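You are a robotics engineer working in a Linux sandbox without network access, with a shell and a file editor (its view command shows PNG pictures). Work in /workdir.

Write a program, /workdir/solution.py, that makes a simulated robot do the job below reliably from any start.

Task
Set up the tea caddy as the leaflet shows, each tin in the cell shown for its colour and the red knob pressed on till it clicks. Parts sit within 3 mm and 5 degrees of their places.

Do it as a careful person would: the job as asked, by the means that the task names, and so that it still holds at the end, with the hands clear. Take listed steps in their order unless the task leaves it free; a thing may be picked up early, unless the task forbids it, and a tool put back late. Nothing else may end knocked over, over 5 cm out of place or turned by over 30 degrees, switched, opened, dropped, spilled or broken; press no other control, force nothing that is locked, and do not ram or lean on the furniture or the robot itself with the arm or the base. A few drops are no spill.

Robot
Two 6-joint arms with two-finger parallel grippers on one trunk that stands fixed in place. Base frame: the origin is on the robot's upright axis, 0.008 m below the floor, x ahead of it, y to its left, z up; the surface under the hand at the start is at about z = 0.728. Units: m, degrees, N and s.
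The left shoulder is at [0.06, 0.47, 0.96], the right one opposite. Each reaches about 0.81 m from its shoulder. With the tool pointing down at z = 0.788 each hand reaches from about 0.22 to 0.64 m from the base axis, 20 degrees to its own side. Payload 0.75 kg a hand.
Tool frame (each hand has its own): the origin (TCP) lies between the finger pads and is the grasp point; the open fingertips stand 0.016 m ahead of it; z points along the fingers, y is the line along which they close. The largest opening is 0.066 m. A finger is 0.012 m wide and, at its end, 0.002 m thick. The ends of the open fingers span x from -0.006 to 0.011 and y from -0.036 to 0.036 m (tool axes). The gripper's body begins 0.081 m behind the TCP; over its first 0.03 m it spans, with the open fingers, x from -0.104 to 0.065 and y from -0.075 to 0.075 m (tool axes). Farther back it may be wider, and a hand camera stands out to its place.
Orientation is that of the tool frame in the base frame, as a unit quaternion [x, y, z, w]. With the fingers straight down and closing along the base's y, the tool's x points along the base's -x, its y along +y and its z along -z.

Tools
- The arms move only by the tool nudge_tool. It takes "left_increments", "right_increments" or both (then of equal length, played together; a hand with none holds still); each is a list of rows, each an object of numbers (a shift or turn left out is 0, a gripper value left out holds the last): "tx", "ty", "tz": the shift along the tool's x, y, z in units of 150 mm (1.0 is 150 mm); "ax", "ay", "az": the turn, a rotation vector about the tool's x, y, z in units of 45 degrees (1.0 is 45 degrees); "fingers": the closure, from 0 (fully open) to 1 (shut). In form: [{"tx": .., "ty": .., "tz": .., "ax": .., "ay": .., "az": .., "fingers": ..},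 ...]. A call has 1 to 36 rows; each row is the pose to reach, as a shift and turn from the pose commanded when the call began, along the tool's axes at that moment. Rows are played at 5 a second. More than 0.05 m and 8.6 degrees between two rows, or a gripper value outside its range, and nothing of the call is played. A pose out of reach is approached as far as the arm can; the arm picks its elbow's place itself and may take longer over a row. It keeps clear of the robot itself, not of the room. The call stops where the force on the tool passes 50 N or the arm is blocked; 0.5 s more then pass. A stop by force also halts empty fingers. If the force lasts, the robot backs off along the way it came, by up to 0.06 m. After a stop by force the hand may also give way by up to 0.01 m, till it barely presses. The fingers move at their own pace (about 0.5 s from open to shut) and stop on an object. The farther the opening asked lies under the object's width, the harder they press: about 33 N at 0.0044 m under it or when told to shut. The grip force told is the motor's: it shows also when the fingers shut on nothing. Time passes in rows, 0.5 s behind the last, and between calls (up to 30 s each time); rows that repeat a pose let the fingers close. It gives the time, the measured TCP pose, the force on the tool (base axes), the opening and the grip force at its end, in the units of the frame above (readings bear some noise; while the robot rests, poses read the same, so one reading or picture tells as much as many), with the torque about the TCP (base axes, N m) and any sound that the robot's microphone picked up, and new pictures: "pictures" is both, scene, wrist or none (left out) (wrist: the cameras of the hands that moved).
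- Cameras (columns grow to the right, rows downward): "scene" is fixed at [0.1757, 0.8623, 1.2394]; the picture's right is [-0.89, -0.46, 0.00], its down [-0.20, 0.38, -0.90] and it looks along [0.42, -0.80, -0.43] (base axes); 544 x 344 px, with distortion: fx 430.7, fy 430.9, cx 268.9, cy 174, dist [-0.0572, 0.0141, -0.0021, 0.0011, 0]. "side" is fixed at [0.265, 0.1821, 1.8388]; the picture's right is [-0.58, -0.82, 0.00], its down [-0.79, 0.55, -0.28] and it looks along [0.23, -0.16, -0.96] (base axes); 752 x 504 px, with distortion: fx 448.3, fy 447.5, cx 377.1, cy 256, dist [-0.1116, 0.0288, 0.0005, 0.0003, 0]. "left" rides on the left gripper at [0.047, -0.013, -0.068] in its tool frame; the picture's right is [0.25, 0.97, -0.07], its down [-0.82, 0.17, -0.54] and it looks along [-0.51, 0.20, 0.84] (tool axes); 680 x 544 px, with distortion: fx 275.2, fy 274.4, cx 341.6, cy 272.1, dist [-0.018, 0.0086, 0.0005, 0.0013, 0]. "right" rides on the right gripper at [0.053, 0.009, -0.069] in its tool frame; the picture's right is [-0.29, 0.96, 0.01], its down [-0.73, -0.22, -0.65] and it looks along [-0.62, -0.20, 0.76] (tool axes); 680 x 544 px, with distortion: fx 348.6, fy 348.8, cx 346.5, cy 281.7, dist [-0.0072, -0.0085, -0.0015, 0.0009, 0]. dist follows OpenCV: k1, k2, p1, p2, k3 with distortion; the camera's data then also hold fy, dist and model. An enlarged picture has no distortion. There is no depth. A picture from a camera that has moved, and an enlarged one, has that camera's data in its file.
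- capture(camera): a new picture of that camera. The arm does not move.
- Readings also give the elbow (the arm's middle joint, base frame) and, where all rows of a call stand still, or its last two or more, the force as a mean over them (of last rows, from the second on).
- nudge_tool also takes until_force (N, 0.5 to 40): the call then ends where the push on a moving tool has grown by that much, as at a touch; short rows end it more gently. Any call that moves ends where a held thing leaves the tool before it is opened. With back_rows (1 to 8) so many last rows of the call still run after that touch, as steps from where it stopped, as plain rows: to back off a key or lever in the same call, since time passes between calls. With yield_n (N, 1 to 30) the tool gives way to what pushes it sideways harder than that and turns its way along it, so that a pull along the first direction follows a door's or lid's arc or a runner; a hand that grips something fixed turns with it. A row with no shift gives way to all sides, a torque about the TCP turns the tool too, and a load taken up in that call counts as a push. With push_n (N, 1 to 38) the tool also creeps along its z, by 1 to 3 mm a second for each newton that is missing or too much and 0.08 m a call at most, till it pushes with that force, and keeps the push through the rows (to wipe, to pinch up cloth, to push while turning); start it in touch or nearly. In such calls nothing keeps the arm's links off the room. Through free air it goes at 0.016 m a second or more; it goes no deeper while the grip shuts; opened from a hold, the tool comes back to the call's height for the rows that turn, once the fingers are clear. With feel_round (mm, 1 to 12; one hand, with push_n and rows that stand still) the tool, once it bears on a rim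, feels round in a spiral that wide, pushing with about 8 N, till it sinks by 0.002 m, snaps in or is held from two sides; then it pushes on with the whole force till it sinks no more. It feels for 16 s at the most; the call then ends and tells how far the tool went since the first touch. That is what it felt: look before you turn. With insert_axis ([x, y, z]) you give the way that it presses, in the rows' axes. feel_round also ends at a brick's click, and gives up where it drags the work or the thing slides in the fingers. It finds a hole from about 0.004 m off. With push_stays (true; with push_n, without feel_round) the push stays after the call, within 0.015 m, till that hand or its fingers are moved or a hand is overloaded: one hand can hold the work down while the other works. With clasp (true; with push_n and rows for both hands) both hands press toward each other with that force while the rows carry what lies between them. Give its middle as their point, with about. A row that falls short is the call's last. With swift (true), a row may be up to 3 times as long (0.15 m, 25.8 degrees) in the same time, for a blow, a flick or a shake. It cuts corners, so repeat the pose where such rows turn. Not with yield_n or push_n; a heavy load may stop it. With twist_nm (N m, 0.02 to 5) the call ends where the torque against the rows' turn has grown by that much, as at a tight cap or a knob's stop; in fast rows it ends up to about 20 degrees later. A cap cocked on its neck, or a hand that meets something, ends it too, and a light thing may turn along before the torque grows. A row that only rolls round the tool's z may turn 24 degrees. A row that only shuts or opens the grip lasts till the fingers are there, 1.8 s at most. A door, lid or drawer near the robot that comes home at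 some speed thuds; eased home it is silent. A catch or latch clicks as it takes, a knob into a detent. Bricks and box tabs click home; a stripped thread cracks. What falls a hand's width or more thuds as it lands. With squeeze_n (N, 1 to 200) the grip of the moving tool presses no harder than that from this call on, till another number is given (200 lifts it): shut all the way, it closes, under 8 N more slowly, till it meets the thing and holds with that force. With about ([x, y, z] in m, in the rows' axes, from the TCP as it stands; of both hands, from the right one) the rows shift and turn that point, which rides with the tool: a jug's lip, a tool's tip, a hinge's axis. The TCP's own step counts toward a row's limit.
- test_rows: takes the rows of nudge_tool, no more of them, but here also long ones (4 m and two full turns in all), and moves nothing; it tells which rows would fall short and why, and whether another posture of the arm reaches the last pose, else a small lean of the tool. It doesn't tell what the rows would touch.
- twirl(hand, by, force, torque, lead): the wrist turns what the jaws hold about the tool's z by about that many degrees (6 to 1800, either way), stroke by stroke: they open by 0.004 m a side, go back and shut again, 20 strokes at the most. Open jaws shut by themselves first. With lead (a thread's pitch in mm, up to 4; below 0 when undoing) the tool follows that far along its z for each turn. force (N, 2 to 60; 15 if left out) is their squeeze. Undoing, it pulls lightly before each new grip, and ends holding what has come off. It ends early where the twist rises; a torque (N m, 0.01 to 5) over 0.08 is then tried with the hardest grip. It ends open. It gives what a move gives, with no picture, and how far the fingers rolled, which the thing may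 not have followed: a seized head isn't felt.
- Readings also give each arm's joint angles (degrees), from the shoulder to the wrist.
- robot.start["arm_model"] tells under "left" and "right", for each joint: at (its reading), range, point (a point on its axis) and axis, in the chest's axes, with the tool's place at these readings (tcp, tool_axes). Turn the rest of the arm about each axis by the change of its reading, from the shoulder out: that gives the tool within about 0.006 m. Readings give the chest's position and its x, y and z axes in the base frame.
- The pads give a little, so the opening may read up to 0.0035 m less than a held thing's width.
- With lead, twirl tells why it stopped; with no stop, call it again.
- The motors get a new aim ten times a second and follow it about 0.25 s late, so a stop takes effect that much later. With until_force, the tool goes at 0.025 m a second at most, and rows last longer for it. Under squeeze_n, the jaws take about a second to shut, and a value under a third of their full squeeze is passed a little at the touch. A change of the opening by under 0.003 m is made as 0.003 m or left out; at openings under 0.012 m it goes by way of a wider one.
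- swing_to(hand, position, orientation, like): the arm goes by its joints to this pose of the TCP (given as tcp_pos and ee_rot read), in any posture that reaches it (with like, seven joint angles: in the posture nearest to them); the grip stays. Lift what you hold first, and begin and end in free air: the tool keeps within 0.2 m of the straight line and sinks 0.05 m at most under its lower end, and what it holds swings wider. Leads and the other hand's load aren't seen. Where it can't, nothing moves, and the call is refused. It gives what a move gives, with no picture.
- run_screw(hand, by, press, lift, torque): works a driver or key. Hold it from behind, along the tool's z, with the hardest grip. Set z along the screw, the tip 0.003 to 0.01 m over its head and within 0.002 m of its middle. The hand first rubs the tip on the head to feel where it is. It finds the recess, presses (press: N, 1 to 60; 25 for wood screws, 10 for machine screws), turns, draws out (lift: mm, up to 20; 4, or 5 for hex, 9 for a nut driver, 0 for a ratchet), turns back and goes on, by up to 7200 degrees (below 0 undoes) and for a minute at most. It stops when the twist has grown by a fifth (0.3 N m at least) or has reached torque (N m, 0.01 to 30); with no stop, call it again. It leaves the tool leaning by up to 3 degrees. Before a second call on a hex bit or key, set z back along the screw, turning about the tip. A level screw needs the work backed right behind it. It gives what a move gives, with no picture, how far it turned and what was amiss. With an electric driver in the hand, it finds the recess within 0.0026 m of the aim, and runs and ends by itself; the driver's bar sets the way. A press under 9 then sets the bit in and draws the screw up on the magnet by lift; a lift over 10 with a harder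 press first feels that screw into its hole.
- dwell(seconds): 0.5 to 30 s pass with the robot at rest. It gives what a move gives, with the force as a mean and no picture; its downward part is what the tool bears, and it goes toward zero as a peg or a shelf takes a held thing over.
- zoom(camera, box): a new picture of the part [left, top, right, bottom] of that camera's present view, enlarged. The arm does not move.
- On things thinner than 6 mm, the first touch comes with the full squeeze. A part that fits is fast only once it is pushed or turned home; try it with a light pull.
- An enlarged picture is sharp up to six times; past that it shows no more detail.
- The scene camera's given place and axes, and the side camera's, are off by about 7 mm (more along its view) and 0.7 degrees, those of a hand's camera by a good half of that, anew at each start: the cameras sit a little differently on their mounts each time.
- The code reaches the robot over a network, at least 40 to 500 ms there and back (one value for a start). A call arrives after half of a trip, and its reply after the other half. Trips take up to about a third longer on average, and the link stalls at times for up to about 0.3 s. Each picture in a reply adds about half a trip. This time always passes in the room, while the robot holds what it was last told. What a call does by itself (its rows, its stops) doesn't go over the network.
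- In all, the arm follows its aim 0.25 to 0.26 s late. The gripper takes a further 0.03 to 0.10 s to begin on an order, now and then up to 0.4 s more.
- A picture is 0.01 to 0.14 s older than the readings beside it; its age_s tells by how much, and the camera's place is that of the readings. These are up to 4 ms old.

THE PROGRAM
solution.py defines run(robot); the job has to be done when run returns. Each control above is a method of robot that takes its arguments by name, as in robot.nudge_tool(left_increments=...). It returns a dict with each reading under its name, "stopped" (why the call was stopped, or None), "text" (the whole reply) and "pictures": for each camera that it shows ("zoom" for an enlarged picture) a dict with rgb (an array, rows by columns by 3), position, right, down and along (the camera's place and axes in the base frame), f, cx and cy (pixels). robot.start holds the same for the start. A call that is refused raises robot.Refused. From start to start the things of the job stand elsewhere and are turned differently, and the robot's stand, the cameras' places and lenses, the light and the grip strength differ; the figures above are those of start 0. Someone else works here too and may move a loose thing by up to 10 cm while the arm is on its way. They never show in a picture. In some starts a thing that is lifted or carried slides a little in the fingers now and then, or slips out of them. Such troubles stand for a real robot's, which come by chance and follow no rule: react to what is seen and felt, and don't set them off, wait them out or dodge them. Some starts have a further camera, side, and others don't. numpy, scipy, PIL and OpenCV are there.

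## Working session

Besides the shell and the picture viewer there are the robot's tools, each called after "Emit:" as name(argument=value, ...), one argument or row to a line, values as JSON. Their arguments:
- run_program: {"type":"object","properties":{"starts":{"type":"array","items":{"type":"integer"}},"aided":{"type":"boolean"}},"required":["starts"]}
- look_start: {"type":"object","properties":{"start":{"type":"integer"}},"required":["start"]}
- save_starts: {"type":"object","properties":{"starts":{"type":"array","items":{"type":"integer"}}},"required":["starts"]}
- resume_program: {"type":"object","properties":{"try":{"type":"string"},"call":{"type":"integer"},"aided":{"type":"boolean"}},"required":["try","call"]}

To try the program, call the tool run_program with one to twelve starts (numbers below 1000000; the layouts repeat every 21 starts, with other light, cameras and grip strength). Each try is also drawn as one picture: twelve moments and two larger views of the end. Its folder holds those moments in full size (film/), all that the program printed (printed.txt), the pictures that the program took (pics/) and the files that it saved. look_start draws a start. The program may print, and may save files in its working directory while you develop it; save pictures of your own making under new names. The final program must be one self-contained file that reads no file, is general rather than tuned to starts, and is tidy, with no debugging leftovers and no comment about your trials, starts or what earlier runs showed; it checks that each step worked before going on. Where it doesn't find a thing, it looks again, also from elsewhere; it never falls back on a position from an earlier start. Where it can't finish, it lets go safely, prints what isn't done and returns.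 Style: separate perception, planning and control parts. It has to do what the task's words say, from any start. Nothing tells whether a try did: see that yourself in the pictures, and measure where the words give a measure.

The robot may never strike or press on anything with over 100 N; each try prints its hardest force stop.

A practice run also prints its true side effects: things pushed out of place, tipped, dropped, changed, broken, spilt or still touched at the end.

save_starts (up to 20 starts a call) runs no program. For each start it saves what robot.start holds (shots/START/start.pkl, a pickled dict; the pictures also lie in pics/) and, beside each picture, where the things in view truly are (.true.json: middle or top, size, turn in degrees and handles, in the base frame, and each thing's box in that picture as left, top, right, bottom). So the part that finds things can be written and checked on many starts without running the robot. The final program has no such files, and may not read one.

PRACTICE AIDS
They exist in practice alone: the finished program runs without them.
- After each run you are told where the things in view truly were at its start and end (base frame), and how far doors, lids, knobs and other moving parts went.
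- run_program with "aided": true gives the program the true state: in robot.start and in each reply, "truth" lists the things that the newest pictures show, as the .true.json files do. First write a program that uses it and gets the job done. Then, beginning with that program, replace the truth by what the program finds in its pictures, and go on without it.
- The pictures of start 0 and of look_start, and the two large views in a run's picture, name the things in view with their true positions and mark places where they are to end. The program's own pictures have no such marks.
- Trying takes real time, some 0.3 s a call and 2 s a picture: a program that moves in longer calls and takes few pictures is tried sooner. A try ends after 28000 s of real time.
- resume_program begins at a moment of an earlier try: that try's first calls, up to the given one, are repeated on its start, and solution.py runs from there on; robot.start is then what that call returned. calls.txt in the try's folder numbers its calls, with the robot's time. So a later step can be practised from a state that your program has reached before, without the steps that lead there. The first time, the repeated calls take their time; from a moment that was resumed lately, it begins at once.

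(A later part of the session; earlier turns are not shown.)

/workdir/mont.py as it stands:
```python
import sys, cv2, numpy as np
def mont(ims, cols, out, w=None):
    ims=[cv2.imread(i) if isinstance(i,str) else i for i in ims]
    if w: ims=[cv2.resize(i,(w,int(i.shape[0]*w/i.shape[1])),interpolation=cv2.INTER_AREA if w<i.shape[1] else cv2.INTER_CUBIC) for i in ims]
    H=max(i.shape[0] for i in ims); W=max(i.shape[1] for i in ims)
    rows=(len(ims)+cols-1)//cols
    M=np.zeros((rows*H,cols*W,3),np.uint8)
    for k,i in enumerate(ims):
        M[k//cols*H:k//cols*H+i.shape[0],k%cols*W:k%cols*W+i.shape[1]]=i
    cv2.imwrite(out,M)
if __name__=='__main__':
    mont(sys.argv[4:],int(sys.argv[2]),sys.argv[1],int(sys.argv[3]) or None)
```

```bash
cd /workdir && cat src/j_skills.py
```

```text
# =============================================================================
# Skills: looking, taking and leaving, each checked as it goes
# =============================================================================

# How far things may be off from where they are thought to be.
STANDING = spreads((3, 3, 1), (0.3, 0.3, 1))
STANDING_ROUND = spreads((3, 3, 1), (0.3, 0.3, 0))
LYING_ROUND = spreads(3, (1, 1, 0))
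FLAT = spreads((3, 0.5, 3), (0.4, 1.5, 0.3))
TUMBLED = spreads(2.5, 1.5)
SLOTTED = spreads((2.5, 1.5, 1.5), (1.5, 0.5, 1))
IN_HAND = spreads((2, 0.4, 2), (1.2, 2.5, 1))
SEATED = spreads((0.8, 0.6, 2.5), (0.5, 1.5, 0.4))
IN_CELL = spreads((2, 2, 0.5), (0.2, 0.2, 0))
THREADED = spreads((0.4, 0.4, 3), (0.08, 0.08, 0))
PUSHED = spreads((2, 2, 0.2), (0.02, 0.02, 0.8))


def resting_spread(part):
    if isinstance(part.shape, Turned):
        return STANDING_ROUND if part.upright else LYING_ROUND
    if abs(part.T[2, 2]) < 0.9:
        return FLAT if abs(part.T[2, 1]) > 0.998 and part.parent is None else TUMBLED
    return STANDING if part.parent is None else SLOTTED


class Skills:
    def __init__(self, robot):
        self.rig, self.world = Rig(robot), World()
        self.left, self.right = self.arms = self.rig.arms
        self.eyes = Eyes(robot, self.world, self.arms)
        self.planner = Planner(self.world, self.arms)

    # ---- moving about ----

    def move_by(self, arm, way):
        self.rig.follow({arm: arm.line(shift(way) @ arm.tool.T, 8 * MM)})

    def withdraw(self, arm):
        """Leave the work by the way that the hand came in."""
        if arm.exit:
            (direction, point), arm.exit = arm.exit, None
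            distance = (point - arm.tool.p) @ direction
            while distance > 3 * MM and arm.chain.strain(shift(distance * direction) @ arm.tool.T) > 1.2:
                distance -= 5 * MM
            if distance > 3 * MM:
                self.move_by(arm, distance * direction)

    def back_off(self, arm, distance):
        arm.exit = -arm.tool.T[:3, 2], apply(arm.tool.T, -distance * Z)
        self.withdraw(arm)

    def part_hands(self):
        """The robot refuses to move arms that are too close to each other, except apart."""
        for arm in (arm for arm in self.arms if not arm.held):
            for way in self.planner.ways_apart(arm)[:3]:
                with contextlib.suppress(Stopped):
                    self.move_by(arm, way)
                    return

    def travel(self, arm, goal, width=None, make_way=True):
        self.withdraw(arm)
        path, other = self.planner.route(arm, goal, width), self.rig.other(arm)
        crowded = self.planner.other_arm(arm).gap(self.planner.ghost(arm, goal, width).outer, 35 * MM) < 30 * MM
        if (path is None or crowded) and make_way and not other.held:
            self.retire(other, make_way=False)
            path = self.planner.route(arm, goal, width)
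        if path is None and width and width < arm.width - 3 * MM:
            self.rig.grip({arm: width})
            path = self.planner.route(arm, goal, width)
        if path is None:
            raise Trouble(f"no free way for the {arm.name} hand")
        arm.trim = pose()
        self.rig.follow({arm: path}, None if width is None else {arm: width})

    def hover(self, arm, T, way_out, width=None):
        """Travel to where the straight way in to the tool pose T begins."""
        self.travel(arm, shift(way_out) @ T, width)
        arm.exit = unit(way_out), T[:3, 3] + way_out

    def look_from(self, arm, eye, target, roll=0, width=OPENING, make_way=True):
        """Aim the camera at a spot on the table; places are those for the left arm, mirrored for the right."""
        mirror = np.array([1, arm.chain.side, 1])
        T = self.planner.gaze(arm.chain, mirror * eye, mirror * (*target, self.world.table), roll * arm.chain.side)
        self.travel(arm, T, width, make_way)

    def retire(self, arm, make_way=True):
        self.look_from(arm, (0.30, 0.36, 1.13), (0.42, 0.25), 0, None, make_way)

    def stand_back(self, arm):
        """Take the hand out of the way if that can be done; one that holds the rod in a post has to stay."""
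        if not self.threading(arm):
            with contextlib.suppress(Trouble):
                self.retire(arm)

    # ---- keeping track of things ----

    def watch(self, arm, points, distance=0.24, elevation=35, crowd=(), ignore=(), along=None, away_from=()):
        """Put the arm's camera where it sees the points, and not near any of the places away_from."""
        poses = (T for T in self.planner.viewpoints(arm, points, distance, elevation, crowd, ignore, along)
                 if all(norm((T @ arm.chain.mount)[:3, 3] - eye) > 0.13 for eye in away_from))
        for T in itertools.islice(poses, 12):
            if self.planner.route(arm, T, OPENING) is not None:
                self.travel(arm, T, OPENING)
                return True
        return False

    def review(self, suspect, unseen):
        """Look at all that is near a thing's last place from several sides, and search for what has gone."""
        world, views = self.world, []
        spot = np.array([*suspect.middle[:2], world.table])
        points = spot + corners((-0.05, -0.05, 0.09), (0.05, 0.05, 0.12))
        free = sorted((arm for arm in self.arms if not arm.held), key=lambda arm: norm(arm.chain.shoulder - spot))
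        for reach, least, arm in zip((0.17, 0.3, 0.5), (FAIRLY, FAIRLY, FAINTLY), itertools.cycle(free)):
            self.stand_back(self.rig.other(arm))
            for _ in range(3):
                if self.watch(arm, points, 0.3, 58, self.rig.other(arm).bodies,
                              away_from=[view.camera.p for view in views]):
                    views.append(self.eyes.shot(arm).view)
            near = [b for b in world.known
                    if b.parent is None and b is not world.rest and b.distance(spot[None])[0] < reach]
            for body in self.eyes.gone(views, near, update=True):
                world.lose(body)
            if (suspect.parent or unseen and suspect in world.small) and not world.missing:
                world.lose(suspect)
            if views and world.missing:
                find_lost(Search(views, world, spot, (reach, reach)), world, least)
            if views and not world.missing:
                return
        if world.missing:
            raise Unseen(world.missing[0])

    def threading(self, arm):
        return arm.held is self.world.rod and self.world.rod_to_go is not None

    def holder_of(self, part):
        return next((arm for arm in self.arms if part and arm.held is part), None)

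    def hand_for(self, part):
        return self.holder_of(part) or min(self.arms, key=lambda arm: norm(part.middle - arm.chain.shoulder))

    def in_hand(self, arm):
        return spread_about(arm.held, arm.tool.T @ shift(PINCH), IN_HAND)

    def track_held(self, arm, views, others, optional=(), looseness=1.0):
        """Update the held part's pose in the hand, and the poses of the other bodies."""
        def track(optional):
            return self.eyes.track(views, {**others, part: looseness * self.in_hand(arm)}, optional)

        part, before = arm.held, arm.held.local
        try:
            track(set(optional) - {part})
            doubtful = part not in optional and (part.shape is ROD or self.planner.variety)
        except Unseen as trouble:
            if trouble.body is not part:
                raise
            doubtful = True
        if doubtful:
            self.eyes.find_in_hand(arm, views, self.in_hand(arm))
            track(optional)
        swivel = norm(difference(before, part.local)[3:])
        if swivel > 10 * DEG:
            raise Trouble(f"the {part.name} has swivelled in the fingers")
        if part.shape in (TIN, KNOB) and swivel < 4.5 * DEG:   # pictures tell their tilt only roughly
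            top = part.shape.vertices[:, 2].max() * part.scale * Z
            part.local = shift(apply(part.local, top) - apply(before, top)) @ before

    def check_hold(self, arm):
        """The fingers' opening tells whether the part is between them."""
        part = arm.held
        if not arm.grips(thickness_of(part, inverse(part.local))):
            arm.held = None
            self.world.lose(part)
            raise Unseen(part)

    # ---- taking and leaving parts ----

    def size_up(self, arm, part, spread):
        """Look at a part from close by, and at its neighbours; return how far it is from where it was."""
        small, rack, before = self.world.small, self.world.rack, part.middle
        doubtful = part in small and (part.shape is KNOB or not part.upright)
        views = self.eyes.views(arm, part.outside(part.shape.vertices) if doubtful else None)
        if doubtful and self.eyes.lies_otherwise(views, part):
            raise Trouble(f"the {part.name} lies another way round")
        self.eyes.track(views, {part: spread})
        near = [b for b in small if b is not part and norm(b.p - part.p) < 0.2]
        for body in self.eyes.gone(views[:1], near + [rack] * (part.parent is rack and not self.planner.variety)):
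            raise Unseen(body)
        return norm(part.middle - before)

    def reach_for(self, arm, part, grip, station, spread):
        """Bring the open fingers round the part, once it has been seen at rest."""
        def goal(share):
            return shift(share * station.way_out) @ grasp_pose(part, grip)

        self.hover(arm, goal(0), station.way_out, station.width)
        for _ in range(5):
            moved = self.size_up(arm, part, spread)
            self.rig.settle(arm, goal(1), 3 * MM)
            if moved < 6 * MM:
                break
        for share in (35 * MM / norm(station.way_out), 0) if norm(station.way_out) > 60 * MM else (0,):
            self.rig.settle(arm, goal(share), 2 * MM)
            self.eyes.track(self.eyes.views(arm), {part: 0.4 * spread}, least=0.2)
        self.rig.settle(arm, goal(0), 1.2 * MM)

    def take(self, arm, part, grip):
        self.rig.grip({arm: 0})
        if not arm.grips(thickness_of(part, grip)):
            self.let_go(arm, min(arm.width + 8 * MM, OPENING))
            raise Unseen(part)
        off = difference(pose(), inverse(arm.tool.T) @ part.T @ grip) * (1, 0, 1, 0, 1, 0)
        part.put(arm.tool.T @ twist(off) @ inverse(grip), arm.tool)
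        arm.held, arm.taken = part, part.local

    def let_go(self, arm, width, onto=None):
        if arm.held:
            arm.held.put(arm.held.T, onto)
        arm.held = None
        self.rig.grip({arm: width})
        self.rig.reset_aim(arm, arm.aim)

    def take_over(self, taker, grip, station):
        """Take the part out of the other hand, which then backs off."""
        giver = self.rig.other(taker)
        self.reach_for(taker, giver.held, grip, station, self.in_hand(giver))
        self.take(taker, giver.held, grip)
        giver.held = taker.exit = None
        self.let_go(giver, min(giver.width + 20 * MM, OPENING))
        self.back_off(giver, 45 * MM)

    def pick(self, move):
        arm, part = move.arm, move.part
        if arm.held is not part:
            part.put(move.poses[0], part.parent)
            self.reach_for(arm, part, move.grip, move.source, resting_spread(part))
            self.take(arm, part, move.grip)

    def fetch(self, move):
        """Take the part, unless it is in the hand, and hold it where its way in begins."""
        arm = move.arm
        self.pick(move)
        self.withdraw(arm)
        self.check_hold(arm)
        self.hover(arm, move.poses[-1] @ inverse(move.part.local), move.target.way_out)
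        self.check_hold(arm)

    def park(self, move):
        """Put a tin or the knob on a free spot."""
        arm, part = move.arm, move.part
        self.fetch(move)
        self.track_held(arm, self.eyes.views(arm), {}, [part])
        goal = move.poses[-1] @ inverse(part.local)
        self.rig.settle(arm, shift(14 * MM * Z) @ goal, 3 * MM)
        self.rig.feed(arm, shift(-2 * MM * Z) @ goal, -Z, force=2.0)
        self.rig.relax(arm)
        self.let_go(arm, move.target.width)
        part.put(shift((part.p - move.poses[-1][:3, 3]) * (1, 1, 0)) @ move.poses[-1])
        self.withdraw(arm)
        self.eyes.track(self.eyes.views(arm), {part: resting_spread(part)})

    def slide(self, move):
        """Draw the rack, the caddy or the rod over the table."""
        arm, body, goal = move.arm, move.part, move.poses[-1]
        start, middle = body.T, body.middle
        self.pick(move)
        try:
            self.rig.play({arm: arm.aims_for(arm.line(goal @ inverse(body.local), 3 * MM))})
        finally:
            self.rig.relax(arm)
            self.let_go(arm, move.target.width)
            body.put(pose(turn(Z * yaw_of(body.T @ inverse(start))), (*body.middle[:2], middle[2]))
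                     @ shift(-middle) @ start)
        self.withdraw(arm)
        self.eyes.track(self.eyes.views(arm), {body: 2 * resting_spread(body)})

    def carry(self, caddy, way, grips):
        """Both hands take the caddy by its posts."""
        rig, table = self.rig, self.world.table
        for arm, (grip, station, _) in grips.items():
            self.reach_for(arm, caddy, grip, station, STANDING)
        rig.grip({arm: 0 for arm in self.arms})
        holds = {arm: inverse(caddy.T) @ arm.tool.T for arm in self.arms}

        def held():
            return [arm for arm, (_, _, thickness) in grips.items() if arm.grips(thickness)]

        try:
            for leg in (way[:1], way[:1], way[1:6], way[6:]):
                if len(held()) < 2:
                    raise Unseen(caddy)
                poses = [T for A, B in zip([caddy.T, *leg], leg) for T in steps_between(A, B, 14 * MM)]
                rig.follow({arm: [arm.chain.readings_for(T @ hold @ inverse(arm.trim)) for T in poses]
                            for arm, hold in holds.items()})
                caddy.put(leg[-1])
        finally:
            with contextlib.suppress(Trouble):
                rig.set_down({arm: table + holds[arm][2, 3] for arm in held()})
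            spot = np.mean([(arm.tool.T @ inverse(hold))[:2, 3] for arm, hold in holds.items()], axis=0)
            caddy.put(pose(turn(Z * yaw_of(caddy.T)), (*spot, table)))
            for arm, (_, station, _) in grips.items():
                arm.forget_leads()
                rig.relax(arm)
                self.let_go(arm, station.width)
            for arm in self.arms:
                self.back_off(arm, 55 * MM)
        self.eyes.track(self.eyes.views(self.left) + self.eyes.views(self.right), {caddy: STANDING})
```

```bash
cd /workdir && cat src/f_finding.py
```

```text
# =============================================================================
# Perception: finding the things, and reading the leaflet
# =============================================================================

# For each colour, the ranges of log(red / green), log(green / blue) and log(brightness / the table's).
LIT = (-1.2, 9)
TONES = {
    "oak": ((0.26, 0.44), (0.38, 0.8), LIT), "birch": ((0.1, 0.19), (0.19, 0.34), LIT),
    "blue": ((-0.2, 0.15), (-1.6, -0.6), LIT), "red": ((0.78, 1.5), (-0.25, 0.6), LIT),
    "orange": ((0.56, 0.8), (0.4, 1.4), LIT), "yellow": ((0.05, 0.28), (0.85, 2.0), LIT),
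    "green": ((-0.9, -0.4), (0.42, 0.95), LIT), "teal": ((-1.4, -0.6), (-0.12, 0.1), LIT),
    "purple": ((0.33, 0.75), (-1.2, -0.55), LIT), "white": ((0.01, 0.02), (0.02, 0.03), (0.2, 9)),
    "black": ((-0.01, 0), (-0.06, -0.02), (-9, -0.35)), "grey": ((0, 0), (0, 0), (-9, -0.45)),
}
CLEARLY, FAIRLY, FAINTLY = 0.8, 0.6, 0.35   # how well a thing's edges fit the pictures
LYING = pose(turn(Y * np.pi / 2))


def resemblance(tones, colour):
    """How much each tone looks like the colour, from 0 to 1."""
    softness = 0.07 + 0.05 * norm(CHROMA[colour])
    misfit = (tones - np.clip(tones, *np.float32(TONES[colour]).T)) / np.float32([softness, softness, 0.1])
    return np.exp(-(misfit ** 2).sum(-1) / 2)


def pixel_grid(view, step):
    return np.stack(np.meshgrid(*(np.arange(n // step) * step + (step - 1) / 2 for n in view.size)), -1)


def tones_of(view, world):
    """The picture's chroma and brightness, balanced on the table top."""
    rgb = cv2.GaussianBlur(view.rgb, (3, 3), 0)
    tones = np.dstack([chroma(rgb), np.log(rgb.max(2) + np.float32(6))])
    pixels, eye = pixel_grid(view, 12).reshape(-1, 2), view.camera.p
    rays = view.rays(pixels)
    spots = eye + rays * (eye[2] - world.table) / np.maximum(-rays[:, 2:], 1e-3)
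    bare = ((np.abs(spots[:, :2] - (0.48, 0)) < (0.25, 0.55)).all(1)
            & (first_hits(eye, spots, world.known + view.masks)[1] < 0))
    columns, rows = pixels[bare if bare.sum() > 30 else ...].astype(int).T
    return tones - np.median(tones[rows, columns], axis=0) + np.float32([*CHROMA["table"], 0])


def probes_of(body, stance, count=48):
    """Points in the body's upper part, and points close beside it, in its own frame."""
    shape = body.shape
    placed = apply(stance, shape.vertices)
    lo, hi = placed.min(0) - (0.016, 0.016, 0), placed.max(0) + (0.016, 0.016, 0)
    lo[2] = hi[2] - (4 * MM if shape is TIN and stance[2, 2] > 0.5 else 0.7 * (hi[2] - lo[2]))
    points = np.random.default_rng(0).uniform(lo, hi, (3000, 3))
    beside = (hull_planes(placed[:, :2]) @ np.c_[points[:, :2], np.ones(len(points))].T).max(0)
    points = apply(inverse(stance), points)
    return [body.scale * points[chosen][:count]
            for chosen in (shape.distance(points) < 0, np.abs(beside - 0.01) < 0.005)]


class Search:
    """Finds things on the table: the views vote by colour for poses, and the edges decide among the best."""

    STEP = 6 * MM

    def __init__(self, views, world, middle=(0.52, 0), reach=(0.34, 0.66)):
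        self.views, self.world = views, world
        self.tones = [cv2.resize(tones_of(view, world), None, fx=1 / 4, fy=1 / 4, interpolation=cv2.INTER_AREA)
                      for view in views]
        self.rays = [view.rays(pixel_grid(view, 4).reshape(-1, 2)) for view in views]
        self.depths = [np.where(self._paper(*seen), 0, np.inf) for seen in zip(views, self.tones, self.rays)]
        self.behind = [np.full(len(rays), "", "U8") for rays in self.rays]
        spans = [np.arange(m - r - 0.12, m + r + 0.12, self.STEP) for m, r in zip(middle, reach)]
        self.grid = np.stack(np.meshgrid(*spans, indexing="ij"), -1)
        self.allowed = (np.abs(self.grid - middle[:2]) < reach).all(-1) & over_table(self.grid)
        self.levels = {}
        self.cover([world.trunk], masks=True)

    def _paper(self, view, tones, rays):
        """The white areas that are too large for a tin, with what is printed on them."""
        white = (resemblance(tones, "white") > 0.3).astype(np.uint8)
        labels = cv2.connectedComponents(white)[1]
        depth = (view.camera.p[2] - self.world.table) / np.maximum(-rays[:, 2], 0.2)
        large = np.bincount(labels.ravel(), (4 * depth / view.focal[0]) ** 2) > 0.02
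        return cv2.morphologyEx(white * large[labels], cv2.MORPH_CLOSE, np.ones((13, 13))).ravel() > 0

    def cover(self, bodies, masks=False):
        """Note for each pixel how far away these bodies are, and their colour."""
        for view, rays, depth, behind in zip(self.views, self.rays, self.depths, self.behind):
            shown = [*bodies, *view.masks * masks]
            distance, index = first_hits(view.camera.p, view.camera.p + rays, shown)
            nearer = distance < depth
            depth[nearer], behind[nearer] = distance[nearer], np.array([b.colour for b in shown])[index[nearer]]

    def likeness(self, colour):
        """For each view, how much each pixel speaks for the colour, and up to what depth it can tell."""
        for tones, depth, behind in zip(self.tones, self.depths, self.behind):
            tones, depth = tones.reshape(-1, 3), depth.copy()
            likeness = resemblance(tones, colour)
            for known in set(behind) - {""}:
                there = behind == known
                likeness[there] *= likeness[there] > resemblance(tones[there], known)
                if norm(np.subtract(CHROMA[known], CHROMA[colour])) < 0.1:
                    depth[there] = 0
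            yield likeness, depth

    def sights(self, points):
        """For each view, the pixels of these points and how far away they are."""
        return [(np.where(view.holds(p), (p + 0.5) // 4 @ (1, view.size[0] // 4), 0).astype(np.int16),
                 np.where(view.holds(p), np.linalg.norm(points - view.camera.p, axis=-1), np.inf).astype(np.float16))
                for view in self.views for p in [view.project(points)]]

    @staticmethod
    def votes(likeness, sights):
        """For each point, how many views show it in the colour, and how many show it at all."""
        seen = [(alike[cells], far < depth[cells]) for (alike, depth), (cells, far) in zip(likeness, sights)]
        return sum(alike * free for alike, free in seen), sum(free for _, free in seen)

    def share(self, likeness, level):
        """The share of the views in which each grid point at this level has the colour."""
        if level not in self.levels:
            height = np.full(self.allowed.shape, self.world.table + (level + 0.5) * self.STEP)
            self.levels[level] = self.sights(np.dstack([self.grid, height]))
        alike, shown = self.votes(likeness, self.levels[level])
        return alike / (1 + shown)

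    def scores(self, body, stances):
        """How well the body's colour fits at each grid point; a stance is its pose over the table's origin."""
        share = cache(partial(self.share, list(self.likeness(body.colour))))
        scores = np.zeros((len(stances), *self.allowed.shape), np.float32)
        for probes, weight in zip(probes_of(body, stances[0]), (1, -0.8)):
            for stance, score in zip(stances, scores):
                for x, y, z in apply(stance, probes) / self.STEP:
                    score += weight / len(probes) * np.roll(share(max(int(z), 0)), (-round(x), -round(y)), (0, 1))
        return scores

    def peaks(self, scores, stances, count=6):
        """The poses with the highest scores, some way apart."""
        scores = np.where(self.allowed, scores, -1)
        for _ in range(count):
            k, *cell = np.unravel_index(np.argmax(scores), scores.shape)
            spot = self.grid[tuple(cell)]
            yield shift((*spot, self.world.table)) @ stances[k]
            scores[:, np.linalg.norm(self.grid - spot, axis=-1) < 30 * MM] = -1
            if scores.max() < 0.08:
                return

    def gains(self, colour, point):
        """For each view, what each pixel is worth to the silhouette of a thing near this point."""
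        return [np.float32((likeness - 0.4)
                           * ((depth > norm(point - view.camera.p)) | (depth > 0.1) & (likeness > 0.4)))
                .reshape(view.size[::-1] // 4) for view, (likeness, depth) in zip(self.views, self.likeness(colour))]

    def overlaps(self, bodies, gains, reach=0):
        """For each view, how well the silhouettes cover their colour when shifted, and the best shift (px)."""
        solids = [body.outside(solid) for body in bodies for solid in body.shape.solids]
        points, ends = np.vstack(solids), np.cumsum(list(map(len, solids)))[:-1]
        for view, gain in zip(self.views, gains):
            silhouette = np.zeros(np.add(gain.shape, 2 * reach), np.float32)
            pixels = np.clip((view.project(points) + 0.5) / 4 + reach, -999, 999).astype(np.int32)
            for part in np.split(pixels, ends):
                cv2.fillConvexPoly(silhouette, cv2.convexHull(part), 1)
            scores = (cv2.matchTemplate(silhouette, gain, cv2.TM_CCORR) if reach
                      else (silhouette * gain).sum(keepdims=True))
            _, score, _, corner = cv2.minMaxLoc(scores)
            yield score, 4.0 * (reach - np.array(corner))

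    def coverage(self, body, markers, point):
        """A function that tells for a pose of the body how well the markers' silhouettes cover their colours."""
        gains = {marker.colour: self.gains(marker.colour, point) for marker in markers}

        def score(T):
            body.put(T)
            return sum(score for colour in gains
                       for score, _ in self.overlaps([b for b in markers if b.colour == colour], gains[colour]))

        return score

    @staticmethod
    def polish(body, T, score, freedoms=(0, 1, 5), steps=(12, 12, 6, 3)):
        """Shift and turn the body, on the table unless it has more freedoms, to where the score is best."""
        for step, freedom in itertools.product(steps, freedoms):
            move = np.eye(6)[freedom] * step * MM * (1 if freedom < 3 else 0.6 / body.shape.radius)
            middle = pose(turn(Z * yaw_of(T @ pose(turn(Z * np.pi / 2)))), apply(T, body.shape.centre * body.scale))
            T = max([middle @ twist(sign * move) @ inverse(middle) @ T for sign in (0, -1, 1)], key=score)
        return T

    def merit(self, body, T, spread):
        """Fit the body, with what it carries, from this pose on; 0 unless its edges are there."""
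        group = self.world.group(body)
        body.put(T)
        fit = Fit(list(itertools.product(self.views, group)),
                  [b for b in self.world.things if not b.lost or b in group],
                  {body: spread_about(body, shift(body.middle), spread)}, (1, 0.6, 0.3, 0.1))
        count, share = fit.support()
        return fit.evidence() * (count > 15 and share > 0.35)

    def accept(self, body):
        sunk = max(self.world.table - body.bottom, 0)
        body.put(shift(sunk * Z) @ body.T, self.world.carrier_of(body))
        for b in self.world.group(body):
            b.lost = False
        self.cover(self.world.group(body))

    def tumbled(self, body):
        """Poses for a thing that has come to rest on others: the caddy tilted, or a part in any way."""
        likeness = list(self.likeness(body.colour))
        cloud = np.array([np.maximum(self.share(likeness, level) - 0.4, 0) * self.allowed for level in range(26)])
        cloud = gaussian_filter(cloud, 0.35 * body.shape.radius / self.STEP, mode="constant")
        level, *cell = np.unravel_index(np.argmax(cloud), cloud.shape)
        point = np.r_[self.grid[tuple(cell)], self.world.table + (level + 0.5) * self.STEP]
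        score = self.coverage(body, [body], point)
        turns = Rotation.random(400, 0)
        if body.shape is CADDY:
            turns = Rotation.from_rotvec(0.2 * turns.as_rotvec()) * Rotation.from_rotvec(-Z * np.pi / 2)
        poses = [pose(R, point) @ shift(-body.shape.centre * body.scale) for R in turns.as_matrix()]
        for count, steps in ((16, (24, 12)), (6, (24, 12, 12, 6)), (3, (12, 6, 6, 3, 3))):
            poses = [self.polish(body, T, score, range(6), steps) for T in sorted(poses, key=score)[-count:]]
        return [T for T in poses if score(T) > 0]

    def guesses(self, body):
        """Batches of poses, their spreads and the lead that they need: on the table, then in a seat or anywhere."""
        def on_table(stances, spread):
            scores = self.scores(body, stances) * self.allowed
            for T in self.peaks(scores, stances) if scores.max() > 0.08 else ():
                if body.shape not in (TIN, KNOB):
                    T = self.polish(body, T, self.coverage(body, [body], apply(T, body.shape.centre)))
                yield T, spread

        seats = [(T, spreads((3, 3, 1), 0.5)) for T in self.world.vacancies(body)]
        for batch in itertools.zip_longest(*itertools.starmap(on_table, stances_of(body))):
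            yield 1.02, filter(None, batch)
        if body.shape is not RACK:
            yield 1.1, seats + [(T, spreads(4, 5)) for T in self.tumbled(body)]

    def locate(self, body, least):
        """Take the best of the guesses; one that is clearly right and on the table ends the search."""
        def weigh(T, spread):
            merit = self.merit(body, T, spread) * plausibility(self.views, self.world, body, body.T)
            alike, shown = self.votes(likeness, self.sights(body.outside(body.shape.core)))
            return merit * min(4 * alike.sum() / (1 + shown.sum()), 1)

        before, best, most, likeness = body.T, None, 0, list(self.likeness(body.colour))
        for margin, batch in self.guesses(body):
            least = max(least, margin * most)
            for guess, spread in batch:
                for T in [guess] if body.shape in (CADDY, RACK) else [guess, body.flipped(guess)]:
                    merit = weigh(T, spread)
                    if merit > max(1.02 * most, least):
                        best, most = body.T, merit
            if (most > (CLEARLY if body.shape in (TIN, KNOB) else 1.5 * CLEARLY)
                    and not self.world.carrier_of(body.copy_at(best))):
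                break
        if most and body.shape is CARD:
            best = max((best, body.flipped(best)), key=lambda T: self.heading(body.copy_at(T)) + 2 * (T is best))
        body.put(best if most else before)
        if most:
            self.accept(body)

    def heading(self, card):
        """Above 0 where the views show lettering across the card's top, and below 0 where they show it blank."""
        rows = np.array([[(x, 0, z * CARD_HEIGHT) for x in range(-36, 37, 4)] for z in (0.74, 0.79, 0.84, 0.89)])
        points, total = card.outside(rows * MM), 0
        for view in self.views:
            pixels = view.project(points)
            free = first_hits(view.camera.p, np.vstack(points), self.world.known + view.masks)[0] > 1
            shown = view.holds(pixels) & free.reshape(len(rows), -1)
            steps = np.abs(np.diff(np.log(view.colours(pixels).min(2) + 20.0)))
            facing = abs(unit(card.middle - view.camera.p) @ card.T[:3, 1])
            total += (facing > 0.3) * facing * (np.minimum(steps, 0.4) - 0.1)[shown[:, 1:] & shown[:, :-1]].sum()
        return total


def bore_sign(views, knob, scene):
    """Up to 1 where the views show the knob's dark bore in its place, down to -1 where they show that face blank."""
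    points = knob.outside([[turn(Z * k * np.pi / 4) @ (radius, 0, -0.3) * MM for k in range(8)] for radius in (2, 10)])
    total, weight = 0, 0.2
    for view in views:
        facing, pixels = unit(knob.p - view.camera.p) @ knob.T[:3, 2], view.project(points)
        if (facing > 0.25 and view.holds(pixels).all()
                and first_hits(view.camera.p, np.vstack(points), scene + view.masks)[0].min() > 1):
            bore, face = np.log(view.colours(pixels)[..., 0] + 10.0)
            total += facing * np.clip((np.percentile(face, 25) - np.median(bore)) / 0.2 - 1, -1, 1)
            weight += facing
    return total / weight


def plausibility(views, world, body, T):
    """Things seldom stand on their heads, and they neither float nor reach into the table or into one another."""
    ghost = body.copy_at(T)
    skin, core = ghost.outside(body.shape.skin), ghost.outside(body.shape.core)
    others = [other for other in world.known if other is not body]
    gaps = {other: min(other.distance(skin).min(), ghost.distance(other.outside(other.shape.skin)).min())
            for other in others}
    gaps[world.rest] = max(gaps.get(world.rest, 1) - 20 * MM, 0)   # its place is known only roughly
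    gap = min(skin[:, 2].min() - world.table, 0 if len(world.missing) > 1 else 1, *gaps.values())
    overlap = sum(np.mean(other.distance(core) < 0) for other in others if other is not world.rest)
    way_up = (0.85 if T[2, 2] < -0.9 else 1) + (0.35 * bore_sign(views, ghost, others) if body.shape is KNOB else 0)
    return np.interp(abs(gap) / MM, (5, 14), (1, 0.5)) * np.interp(overlap, (0.15, 0.5), (1, 0)) * way_up


def stances_of(body):
    """Groups of poses in which the body can rest over the table's origin, each with the spreads of such a pose."""
    def turned(T, rise=0.0, step=5, middle=0.0, span=180):
        T = shift((rise * MM * Z - apply(T, body.shape.centre) * (1, 1, 0)) * body.scale) @ T
        return [pose(turn(Z * (middle + yaw * DEG))) @ T for yaw in range(-span, span, step)]

    level, round_, askew = spreads((5, 5, 1), (0.1, 0.1, 3)), spreads((5, 5, 1), (0.1, 0.1, 0)), spreads(6, 4)
    if body.shape in (TIN, KNOB):
        radius = TIN_RADIUS if body.shape is TIN else KNOB_RADIUS
        return [([pose()], round_), (turned(LYING, radius, 15), spreads((5, 5, 1), (0.5, 0.5, 8)))]
    if body.shape is ROD:
        return [(turned(LYING, rise, 4), askew) for rise in (ROD_AXIS - 3, 11)]
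    if body.shape in (SHORT, LONG, CARD):
        return [(turned(pose(turn(X * np.pi / 2)), PLATE / 2), level), (turned(pose(), span=90), askew)]
    return [(turned(pose(), middle=yaw_of(body.T), span=90), level)]


def find_caddy(search, caddy):
    """A rough pose of the caddy, and how far each picture shows it from there, since the arms aren't calibrated yet."""
    def overlaps(T):
        caddy.put(T)
        return list(zip(*search.overlaps([caddy], gains, 12)))

    stances = stances_of(caddy)[0][0]
    voted = next(search.peaks(search.scores(caddy, stances), stances))
    gains = search.gains(caddy.colour, voted[:3, 3])
    best = max([voted @ pose(turn(Z * yaw * DEG)) for yaw in range(-40, 41, 4)], key=lambda T: sum(overlaps(T)[0]))
    return overlaps(best)[1]


def find_rack(search, rack, plates):
    """Find the rack by its plates, and which slots hold the long divider and the card while all are there."""
    (stances, spread), before, slots = stances_of(rack)[0], rack.T, search.world.slots
    orders = [[plate.local for plate in plates]]
    if len(plates) == len(slots):
        orders = [[slots[k] for k in order]
                  for order in itertools.permutations(range(5)) if order[0] < order[1] < order[2]]
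    kinds = {plate.shape: plate for plate in plates}
    maps = {shape: search.scores(plate, [T @ slots[2] for T in stances]) for shape, plate in kinds.items()}

    def scores(order):
        return np.array([sum(np.roll(maps[plate.shape][k],
                                     -np.round((T @ slot)[:2, 3] / search.STEP).astype(int), (0, 1))
                             for plate, slot in zip(plates, order)) for k, T in enumerate(stances)])

    def merit(order):
        for plate, slot in zip(plates, order):
            plate.local = slot
        voted = next(search.peaks(scores(order), stances))
        return search.merit(rack, search.polish(rack, voted, search.coverage(rack, plates, voted[:3, 3])), spread)

    if merit(max(sorted(orders, key=lambda order: scores(order).max())[-2:], key=merit)):
        group = [rack, *plates]
        Fit(list(itertools.product(search.views, group)), search.world.known + group,
            {rack: 0.5 * spread, **dict.fromkeys(plates, spreads((10, 0.3, 0.3), 0.2))}, (1, 0.6, 0.3, 0.1))
        search.accept(rack)
    else:
        rack.put(before)


def find_lost(search, world, least):
    """Search for all things whose places aren't known, the clear ones first."""
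    search.cover(world.known)
    for level in (CLEARLY, least) if len(world.missing) > 1 else (least,):
        for body in world.missing:
            if body is world.rack and len(world.group(body)) > 1:
                find_rack(search, body, world.group(body)[1:])
            elif body.parent is None and body is not world.rest:
                search.locate(body, level)
    if world.rest.lost and not world.rod.lost:
        middle, axis = world.rod.at(0, 0, ROD_LENGTH / 2), world.rod.T[:3, 2]
        under = pose(turn(Z * np.arctan2(axis[1], axis[0])), (*middle[:2], world.table))
        search.merit(world.rest, under, spreads((8, 8, 0.5), (0.1, 0.1, 5)))
        search.accept(world.rest)


def round_spots(mask):
    """The middle of each round spot in the mask, and the matrix that maps the unit circle to its outline."""
    count, labels, stats, _ = cv2.connectedComponentsWithStats(mask.astype(np.uint8), connectivity=4)
    for k in range(1, count):
        left, top, width, height, area = stats[k]
        if 30 < area < 8000:
            pixels = np.argwhere(labels[top:top + height, left:left + width] == k)[:, ::-1] + (left, top)
            outline = 2 * np.linalg.cholesky(np.cov(pixels.T) + np.eye(2) / 12)
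            if area > 0.9 * np.pi * np.linalg.det(outline):
                yield pixels.mean(0), outline


def leaflet_lids(view, world):
    """The colours in the leaflet's view from above, back row first and from left to right, and how clear they are."""
    tones = tones_of(view, world)
    wood = np.maximum(resemblance(tones, "oak"), 0.25)
    spots = [spot for colour in ("red", "yellow", "green", "teal", "purple", "black")
             for spot in round_spots(resemblance(tones, colour) > wood)]
    middles = np.array([middle for middle, _ in spots])
    cells = np.array([(column, row, 1) for row in range(2) for column in range(4)])
    patch = np.array([(a, b, 0) for a in (-0.15, 0, 0.15) for b in (-0.15, 0, 0.15)])
    best, most = None, 0.3
    for (first, outline), second in itertools.product(spots, middles):
        across, ray = np.linalg.solve(outline, second - first), view.rays([first])[0]
        right = unit(view.project(view.camera.p + ray + 0.01 * np.cross(ray, Z)) - first)
        if not (2.1 < norm(across) < 3.6 and unit(second - first) @ right > 0.3):
            continue
        axes = np.array([second - first, outline @ (-across[1], across[0])])
        for cell in cells:
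            lattice = np.vstack([axes, first - cell[:2] @ axes])
            gaps = np.linalg.norm(((cells @ lattice)[:, None] - middles) @ np.linalg.inv(axes), axis=2)
            near = gaps.min(1) < 0.35
            if near.sum() < 4 or np.linalg.matrix_rank(cells[near]) < 3:
                continue
            lattice = np.linalg.lstsq(cells[near], middles[gaps.argmin(1)[near]], rcond=None)[0]
            lids = np.median(cv2.remap(tones, np.float32((cells[:, None] + patch) @ lattice), None, cv2.INTER_LINEAR),
                             axis=1)
            lids[:, 2] -= np.median(lids[:, 2]) - 0.1
            likeness = np.array([resemblance(lids, colour) for colour in TIN_COLOURS]).T
            rows, columns = linear_sum_assignment(-likeness)
            if likeness[rows, columns].min() > most:
                best, most = tuple(TIN_COLOURS[k] for k in columns), likeness[rows, columns].min()
    return best, most - 0.3


def read_leaflet(views, world):
    """The order of the tins that the views show most clearly; None if none shows it."""
    votes = Counter()
    for view in views:
        order, clearness = leaflet_lids(view, world)
        votes[order] += clearness
    return max(votes, key=votes.get)
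```

```bash
cd /workdir && P=runs/047_start341/pics; ls $P | grep -v json | sed -n '60,88p' | tr '\n' ' '; python3 mont.py v/a.png 3 560 $P/301_left.png $P/304_left.png $P/306_left.png $P/308_left.png $P/313_left.png $P/315_left.png; cat src/g_tracking.py; cat src/d_world.py | sed -n 20,120p
```

```text
207_right.png 208_zoom.png 212_left.png 214_left.png 224_left.png 225_right.png 226_zoom.png 228_left.png 229_right.png 230_zoom.png 241_left.png 242_right.png 243_zoom.png 247_left.png 248_right.png 249_zoom.png 252_left.png 254_left.png 257_left.png 268_left.png 269_right.png 270_zoom.png 273_left.png 274_right.png 275_zoom.png 290_left.png 291_right.png 292_zoom.png 296_left.png 

# =============================================================================
# Perception: following things that are known, held or have slipped
# =============================================================================

class Unseen(Trouble):
    """A thing isn't where it was thought to be."""

    def __init__(self, body):
        super().__init__(f"the {body.name} isn't where it was expected")
        self.body = body


class Eyes:
    """Takes pictures with the hand cameras and keeps the world's poses up to date."""

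    def __init__(self, robot, world, arms):
        self.robot, self.world, self.arms = robot, world, arms

    def _other(self, arm):
        return self.arms[arm is self.arms[0]]

    def shot(self, arm):
        return Shot(self.robot.capture(camera=arm.name)["pictures"][arm.name], arm, self._other(arm))

    def views(self, arm, focus=None):
        """The arm's present view, and an enlargement around the focus points if that shows more."""
        masks = arm.fingers + self._other(arm).bodies
        views = [View(self.robot.capture(camera=arm.name)["pictures"][arm.name], arm.camera, masks)]
        if focus is not None:
            pixels, size = views[0].project(focus), views[0].size
            half = size / 2 * max(np.max((np.ptp(pixels, axis=0) + 50) / size), 0.25)
            if half[0] < 0.33 * size[0] and views[0].holds(pixels).any():
                middle = np.clip((pixels.min(0) + pixels.max(0)) / 2, half, size - half)
                box = [int(v) for v in np.r_[middle - half, middle + half]]
                views.append(View(self.robot.zoom(camera=arm.name, box=box)["pictures"]["zoom"], arm.camera, masks))
        return views

    def fit(self, views, loose, rounds=(1.0, 0.5, 0.2, 0.06)):
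        """Fit the loose bodies with the dividers that stand in them, and trim the poses of the hands that look."""
        bodies = [*loose,
                  *(b for b in self.world.known if b.shape in (SHORT, LONG) and b.parent in loose and b not in loose)]
        looking = [arm for arm in self.arms if any(view.camera is arm.camera for view in views)]
        hands = {arm.tool: spreads(1.0, 0.3) for arm in looking}
        return Fit(list(itertools.product(views, bodies)), [*self.world.known, self.world.trunk],
                   {**loose, **hands}, rounds)

    def track(self, views, loose, optional=(), least=0.4):
        """Update the loose bodies from the views; all but the optional ones have to show."""
        def trial(wider):
            fit = self.fit(views, {body: wider * spread for body, spread in loose.items()})
            fit.undo()
            return fit, np.array([fit.confidence(body) for body in needed] + [1])

        needed, expected = [body for body in loose if body not in optional], {body: body.local for body in loose}
        best, shares = trial(1)
        if shares.min() <= 0.7:
            fit, wide = trial(3)
            better = shares.min() < least or wide.sum() > shares.sum() + 0.1 or fit.evidence() > 1.15 * best.evidence()
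            if better and wide.min() >= least:
                best, shares = fit, wide
        if shares.min() < least:
            raise Unseen(needed[shares.argmin()])
        best.redo()
        for arm in self.arms:
            arm.adopt_trim()
        for body, local in expected.items():
            vertices = body.shape.vertices
            if body.parent and np.abs(apply(local, vertices) - apply(body.local, vertices)).max() > 2 * MM:
                self.prefer(views, body, local, 0.25 * loose[body])

    def evidence_for(self, views, part, local, spread, rounds=(1, 0.4)):
        """How well the part fits the views from this pose on, and the pose that it ends in."""
        before, part.local = part.local, local
        fit = Fit([(view, part) for view in views], [*self.world.known, self.world.trunk], {part: spread(part)}, rounds)
        found, part.local = part.local, before
        return fit.evidence(), found

    def prefer(self, views, part, local, spread):
        """A wide search may end on a neighbouring edge; take this other pose if it fits the views better."""
        options = [self.evidence_for(views, part, start, lambda _: spread) for start in (part.local, local)]
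        part.local = max(options, key=lambda option: option[0])[1]

    def lies_otherwise(self, views, part):
        """Try all the ways in which a tin or the knob can rest where it is; tell whether another one fits better."""
        def weigh(T, spread):
            evidence, T = self.evidence_for(views, part, T, lambda b: spread_about(b, shift(b.middle), spread),
                                            (1, 0.5, 0.15))
            return evidence * plausibility(views, self.world, part, T), T

        spot = shift((*part.middle[:2], self.world.table))
        ([standing], spread), (lying, lying_spread) = stances_of(part)
        options = [weigh(spot @ T, spread) for T in (standing, part.flipped(standing))]
        most, best = max(options + [weigh(spot @ T, lying_spread) for T in lying], key=lambda option: option[0])
        otherwise = best[:3, 2] @ part.T[:3, 2] < 0.95 and most > max(1.1 * weigh(part.T, spread)[0], FAIRLY)
        part.put(best if otherwise else part.T)
        return otherwise

    def gone(self, views, bodies, update=False):
        """Those of the bodies that these views should show, but don't."""
        missing = []
        for body in bodies:
            middle = shift(body.middle)
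            turns = (0.1, 0.1, 0) if body.shape in (TIN, KNOB) else (0.1, 0.1, 2)
            fit = Fit(list(itertools.product(views, self.world.group(body))), [*self.world.known, self.world.trunk],
                      {body: spread_about(body, middle, spreads((4, 4, 0.7), turns))})
            if sum(edges.proof.sum() for edges in fit.edges) > 14 and fit.support()[1] < 0.33:
                missing.append(body)
            if not update or body in missing:
                fit.undo()
        return missing

    def find_in_hand(self, arm, views, spread):
        """Search for a part that has slid or swivelled since it was taken; only a clearly better pose is adopted."""
        def trial(local, wider):
            part.local = local
            fit = self.fit(views, {part: wider * spread})
            found = part.local
            fit.undo()
            return fit, found

        part, before = arm.held, arm.held.local
        slips = [shift(PINCH - drop * MM * arm.tool.T[2, :3]) @ pose(turn(Y * angle * DEG)) @ shift(-PINCH) @ arm.taken
                 for angle in (*range(-60, 61, 12), -8, -4, 4, 8) for drop in (0, 8, 16)]
        slips += [arm.taken @ shift(aside * MM * (Z if part.shape is ROD else X))
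                  for aside in (-42, -28, -14, 14, 28, 42)]
        options = [(1.2 * trial(before, 1)[0].evidence(), before)]
        for fit, found in (trial(local, 2) for local in (before, *slips)):
            options.append((fit.evidence() * (fit.confidence(part) > 0.45), found))
        part.local = max(options, key=lambda option: option[0])[1]
        self.tins = {colour: self._add(colour + " tin", TIN, colour) for colour in TIN_COLOURS}
        self.knob = self._add("knob", KNOB, "red")

    def _add(self, name, shape, colour):
        self.things.append(Body(name, shape, colour, pose(turn(-Z * np.pi / 2))))
        self.things[-1].lost = True
        return self.things[-1]

    def measure(self):
        """The caddy tells the table's height and the size of all parts."""
        self.table, self.scale = self.caddy.p[2], self.caddy.scale
        for body in self.things:
            body.scale = self.scale

    @property
    def known(self):
        return [body for body in self.things if not body.lost]

    @property
    def missing(self):
        return [body for body in self.things if body.lost]

    @property
    def small(self):
        """The tins and the knob, as far as they are loose on the table."""
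        return [body for body in self.known if body.shape in (TIN, KNOB) and body.parent is None]

    @property
    def floor(self):
        """The hands stay above this height: over everything while something isn't found."""
        return self.table + (0.19 if self.missing else 0)

    def group(self, body):
        return [b for b in self.things if b.rides_on(body)]

    def lose(self, body):
        body.put(body.T)
        for b in self.group(body):
            b.lost = True

    def seat(self, x, y, z=FLOOR, yaw=0):
        return pose(turn(Z * yaw * DEG), np.array([x, y, z]) * MM * self.scale)

    def seats(self, shape):
        """The places in the caddy for parts of this shape; the cells back row first and from left to right."""
        return {SHORT: [self.seat(x, 0, yaw=90) for x in (PITCH, 0, -PITCH)], LONG: [self.seat(0, 0)],
                CARD: [self.seat(0, POCKET, POCKET_FLOOR)],
                TIN: [self.seat((k % 4 - 1.5) * PITCH, (0.5 - k // 4) * PITCH) for k in range(8)]}.get(shape, [])

    @property
    def slots(self):
        return [self.seat(0, k * SLOT_PITCH, SLOT_FLOOR) for k in range(-2, 3)]

    @property
    def rod_to_go(self):
        """How far the rod is from home (nominal mm) once it lies in the first post's hole; else None."""
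        hole = self.rod.inside(self.caddy.at(LENGTH + POST, 0, HOLE)) / MM
        return hole[2] - ROD_HEAD if norm(hole[:2]) < 6 and hole[2] < ROD_LENGTH else None

    def vacancies(self, body):
        """The body's last pose, and those of the free seats and slots into which it may have fallen."""
        poses = [self.caddy.T @ seat for seat in self.seats(body.shape) if not self.caddy.lost]
        poses += [self.rack.T @ slot for slot in self.slots if body in self.plates and not self.rack.lost]
        return [body.T] + [T for T in poses
                           if not any(b.distance(apply(T, [(0.02, 0, 0.03)]))[0] < MM for b in self.known)]

    def carrier_of(self, body):
        """The caddy, the rack or the rod, if the body is in it or on it."""
        if body is self.knob and not self.rod.lost and norm(body.middle - self.rod.at(0, 0, ROD_LENGTH)) < 12 * MM:
            return self.rod
        if body is self.rod and self.rod_to_go is not None:
            return self.caddy
        for carrier in (self.caddy, self.rack) if body.shape not in (CADDY, RACK, REST) else ():
            if not carrier.lost and np.all(np.abs(carrier.inside(body.middle)[:2]) < carrier.shape.vertices.max(0)[:2]):
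                return carrier
        return None
```

View /workdir/v/a.png

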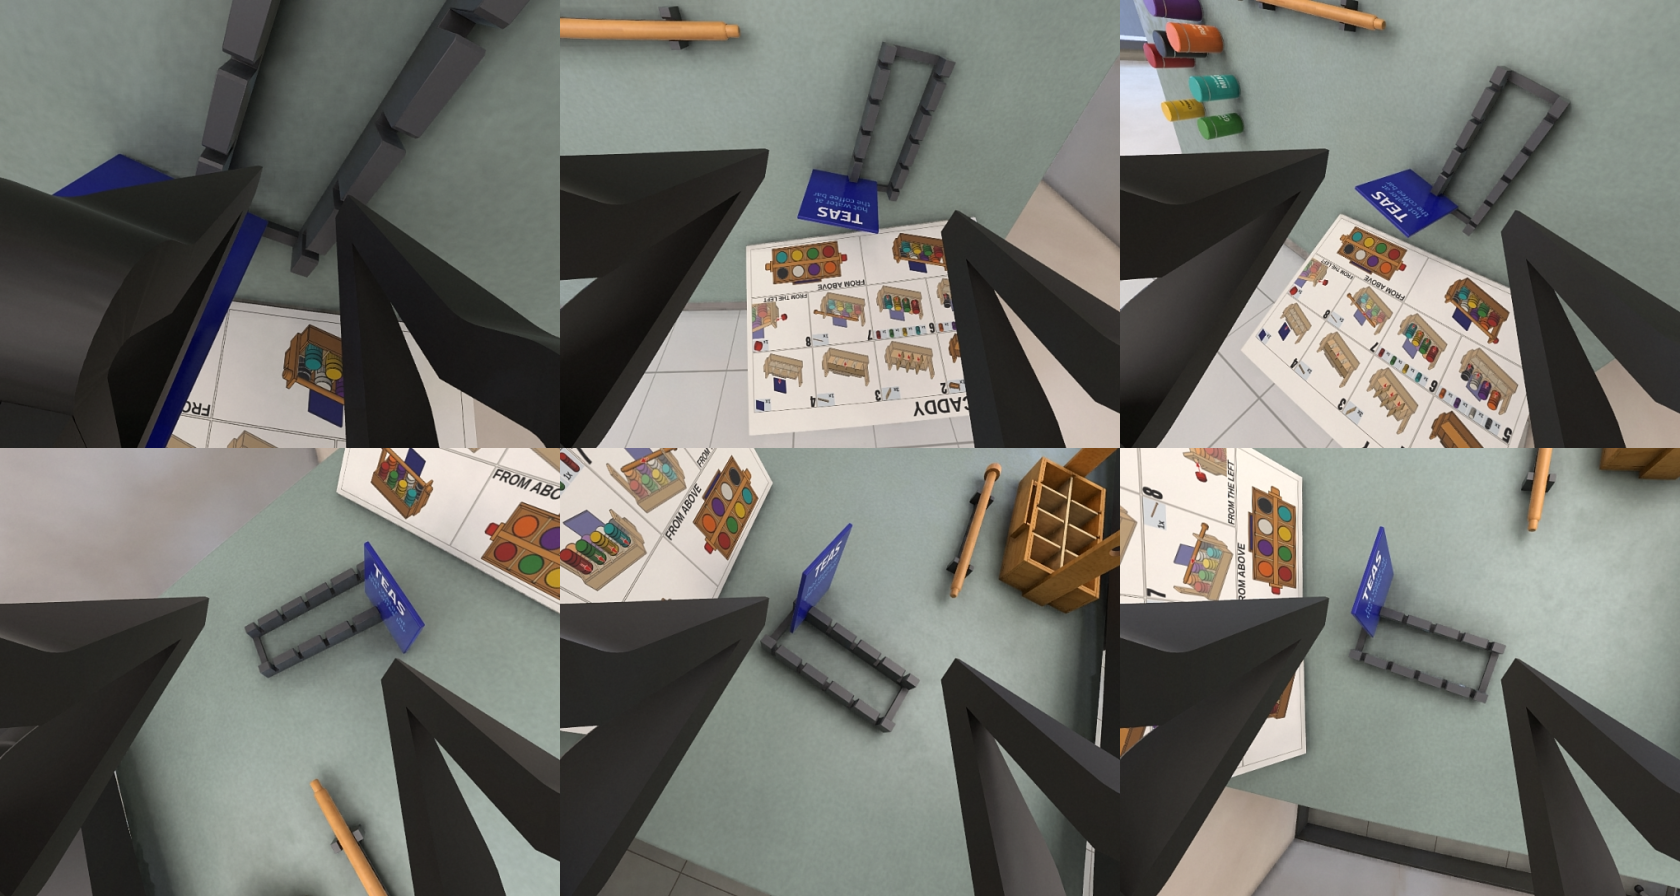

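```bash
cd /workdir && P=runs/047_start341/pics; ls $P | grep -v json | sed -n '1,62p' | tr '\n' ' '; python3 mont.py v/a.png 3 560 $(ls $P/*left.png | sed -n '3p;5p') $P/212_left.png $P/252_left.png $P/254_left.png $P/257_left.png; sed -n '216,232p' runs/047_start341/calls.txt
```

```text
000_left.png 000_right.png 000_scene.png 000_side.png 007_left.png 010_left.png 013_left.png 015_left.png 018_left.png 020_left.png 023_left.png 025_left.png 028_left.png 031_right.png 034_right.png 037_right.png 039_right.png 042_right.png 044_right.png 047_right.png 049_right.png 052_right.png 056_right.png 057_zoom.png 061_right.png 067_right.png 077_right.png 080_left.png 082_left.png 092_right.png 095_right.png 123_left.png 124_right.png 127_left.png 129_left.png 136_left.png 137_right.png 138_zoom.png 141_left.png 142_right.png 143_zoom.png 155_left.png 156_right.png 157_zoom.png 161_left.png 162_right.png 163_zoom.png 167_left.png 170_left.png 179_left.png 180_right.png 181_zoom.png 183_left.png 184_right.png 185_zoom.png 200_left.png 201_right.png 202_zoom.png 206_left.png 207_right.png 208_zoom.png 212_left.png 216 337.6 s capture
217 337.9 s zoom
218 339.8 s nudge_tool
219 343.9 s nudge_tool
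220 344.1 s capture
221 347.0 s nudge_tool
222 347.1 s capture
223 349.5 s nudge_tool
224 349.7 s capture
225 351.3 s nudge_tool
226 352.4 s nudge_tool
227 353.4 s nudge_tool
228 354.7 s nudge_tool
229 356.0 s nudge_tool
230 359.1 s nudge_tool
231 367.3 s nudge_tool
232 370.4 s nudge_tool
```

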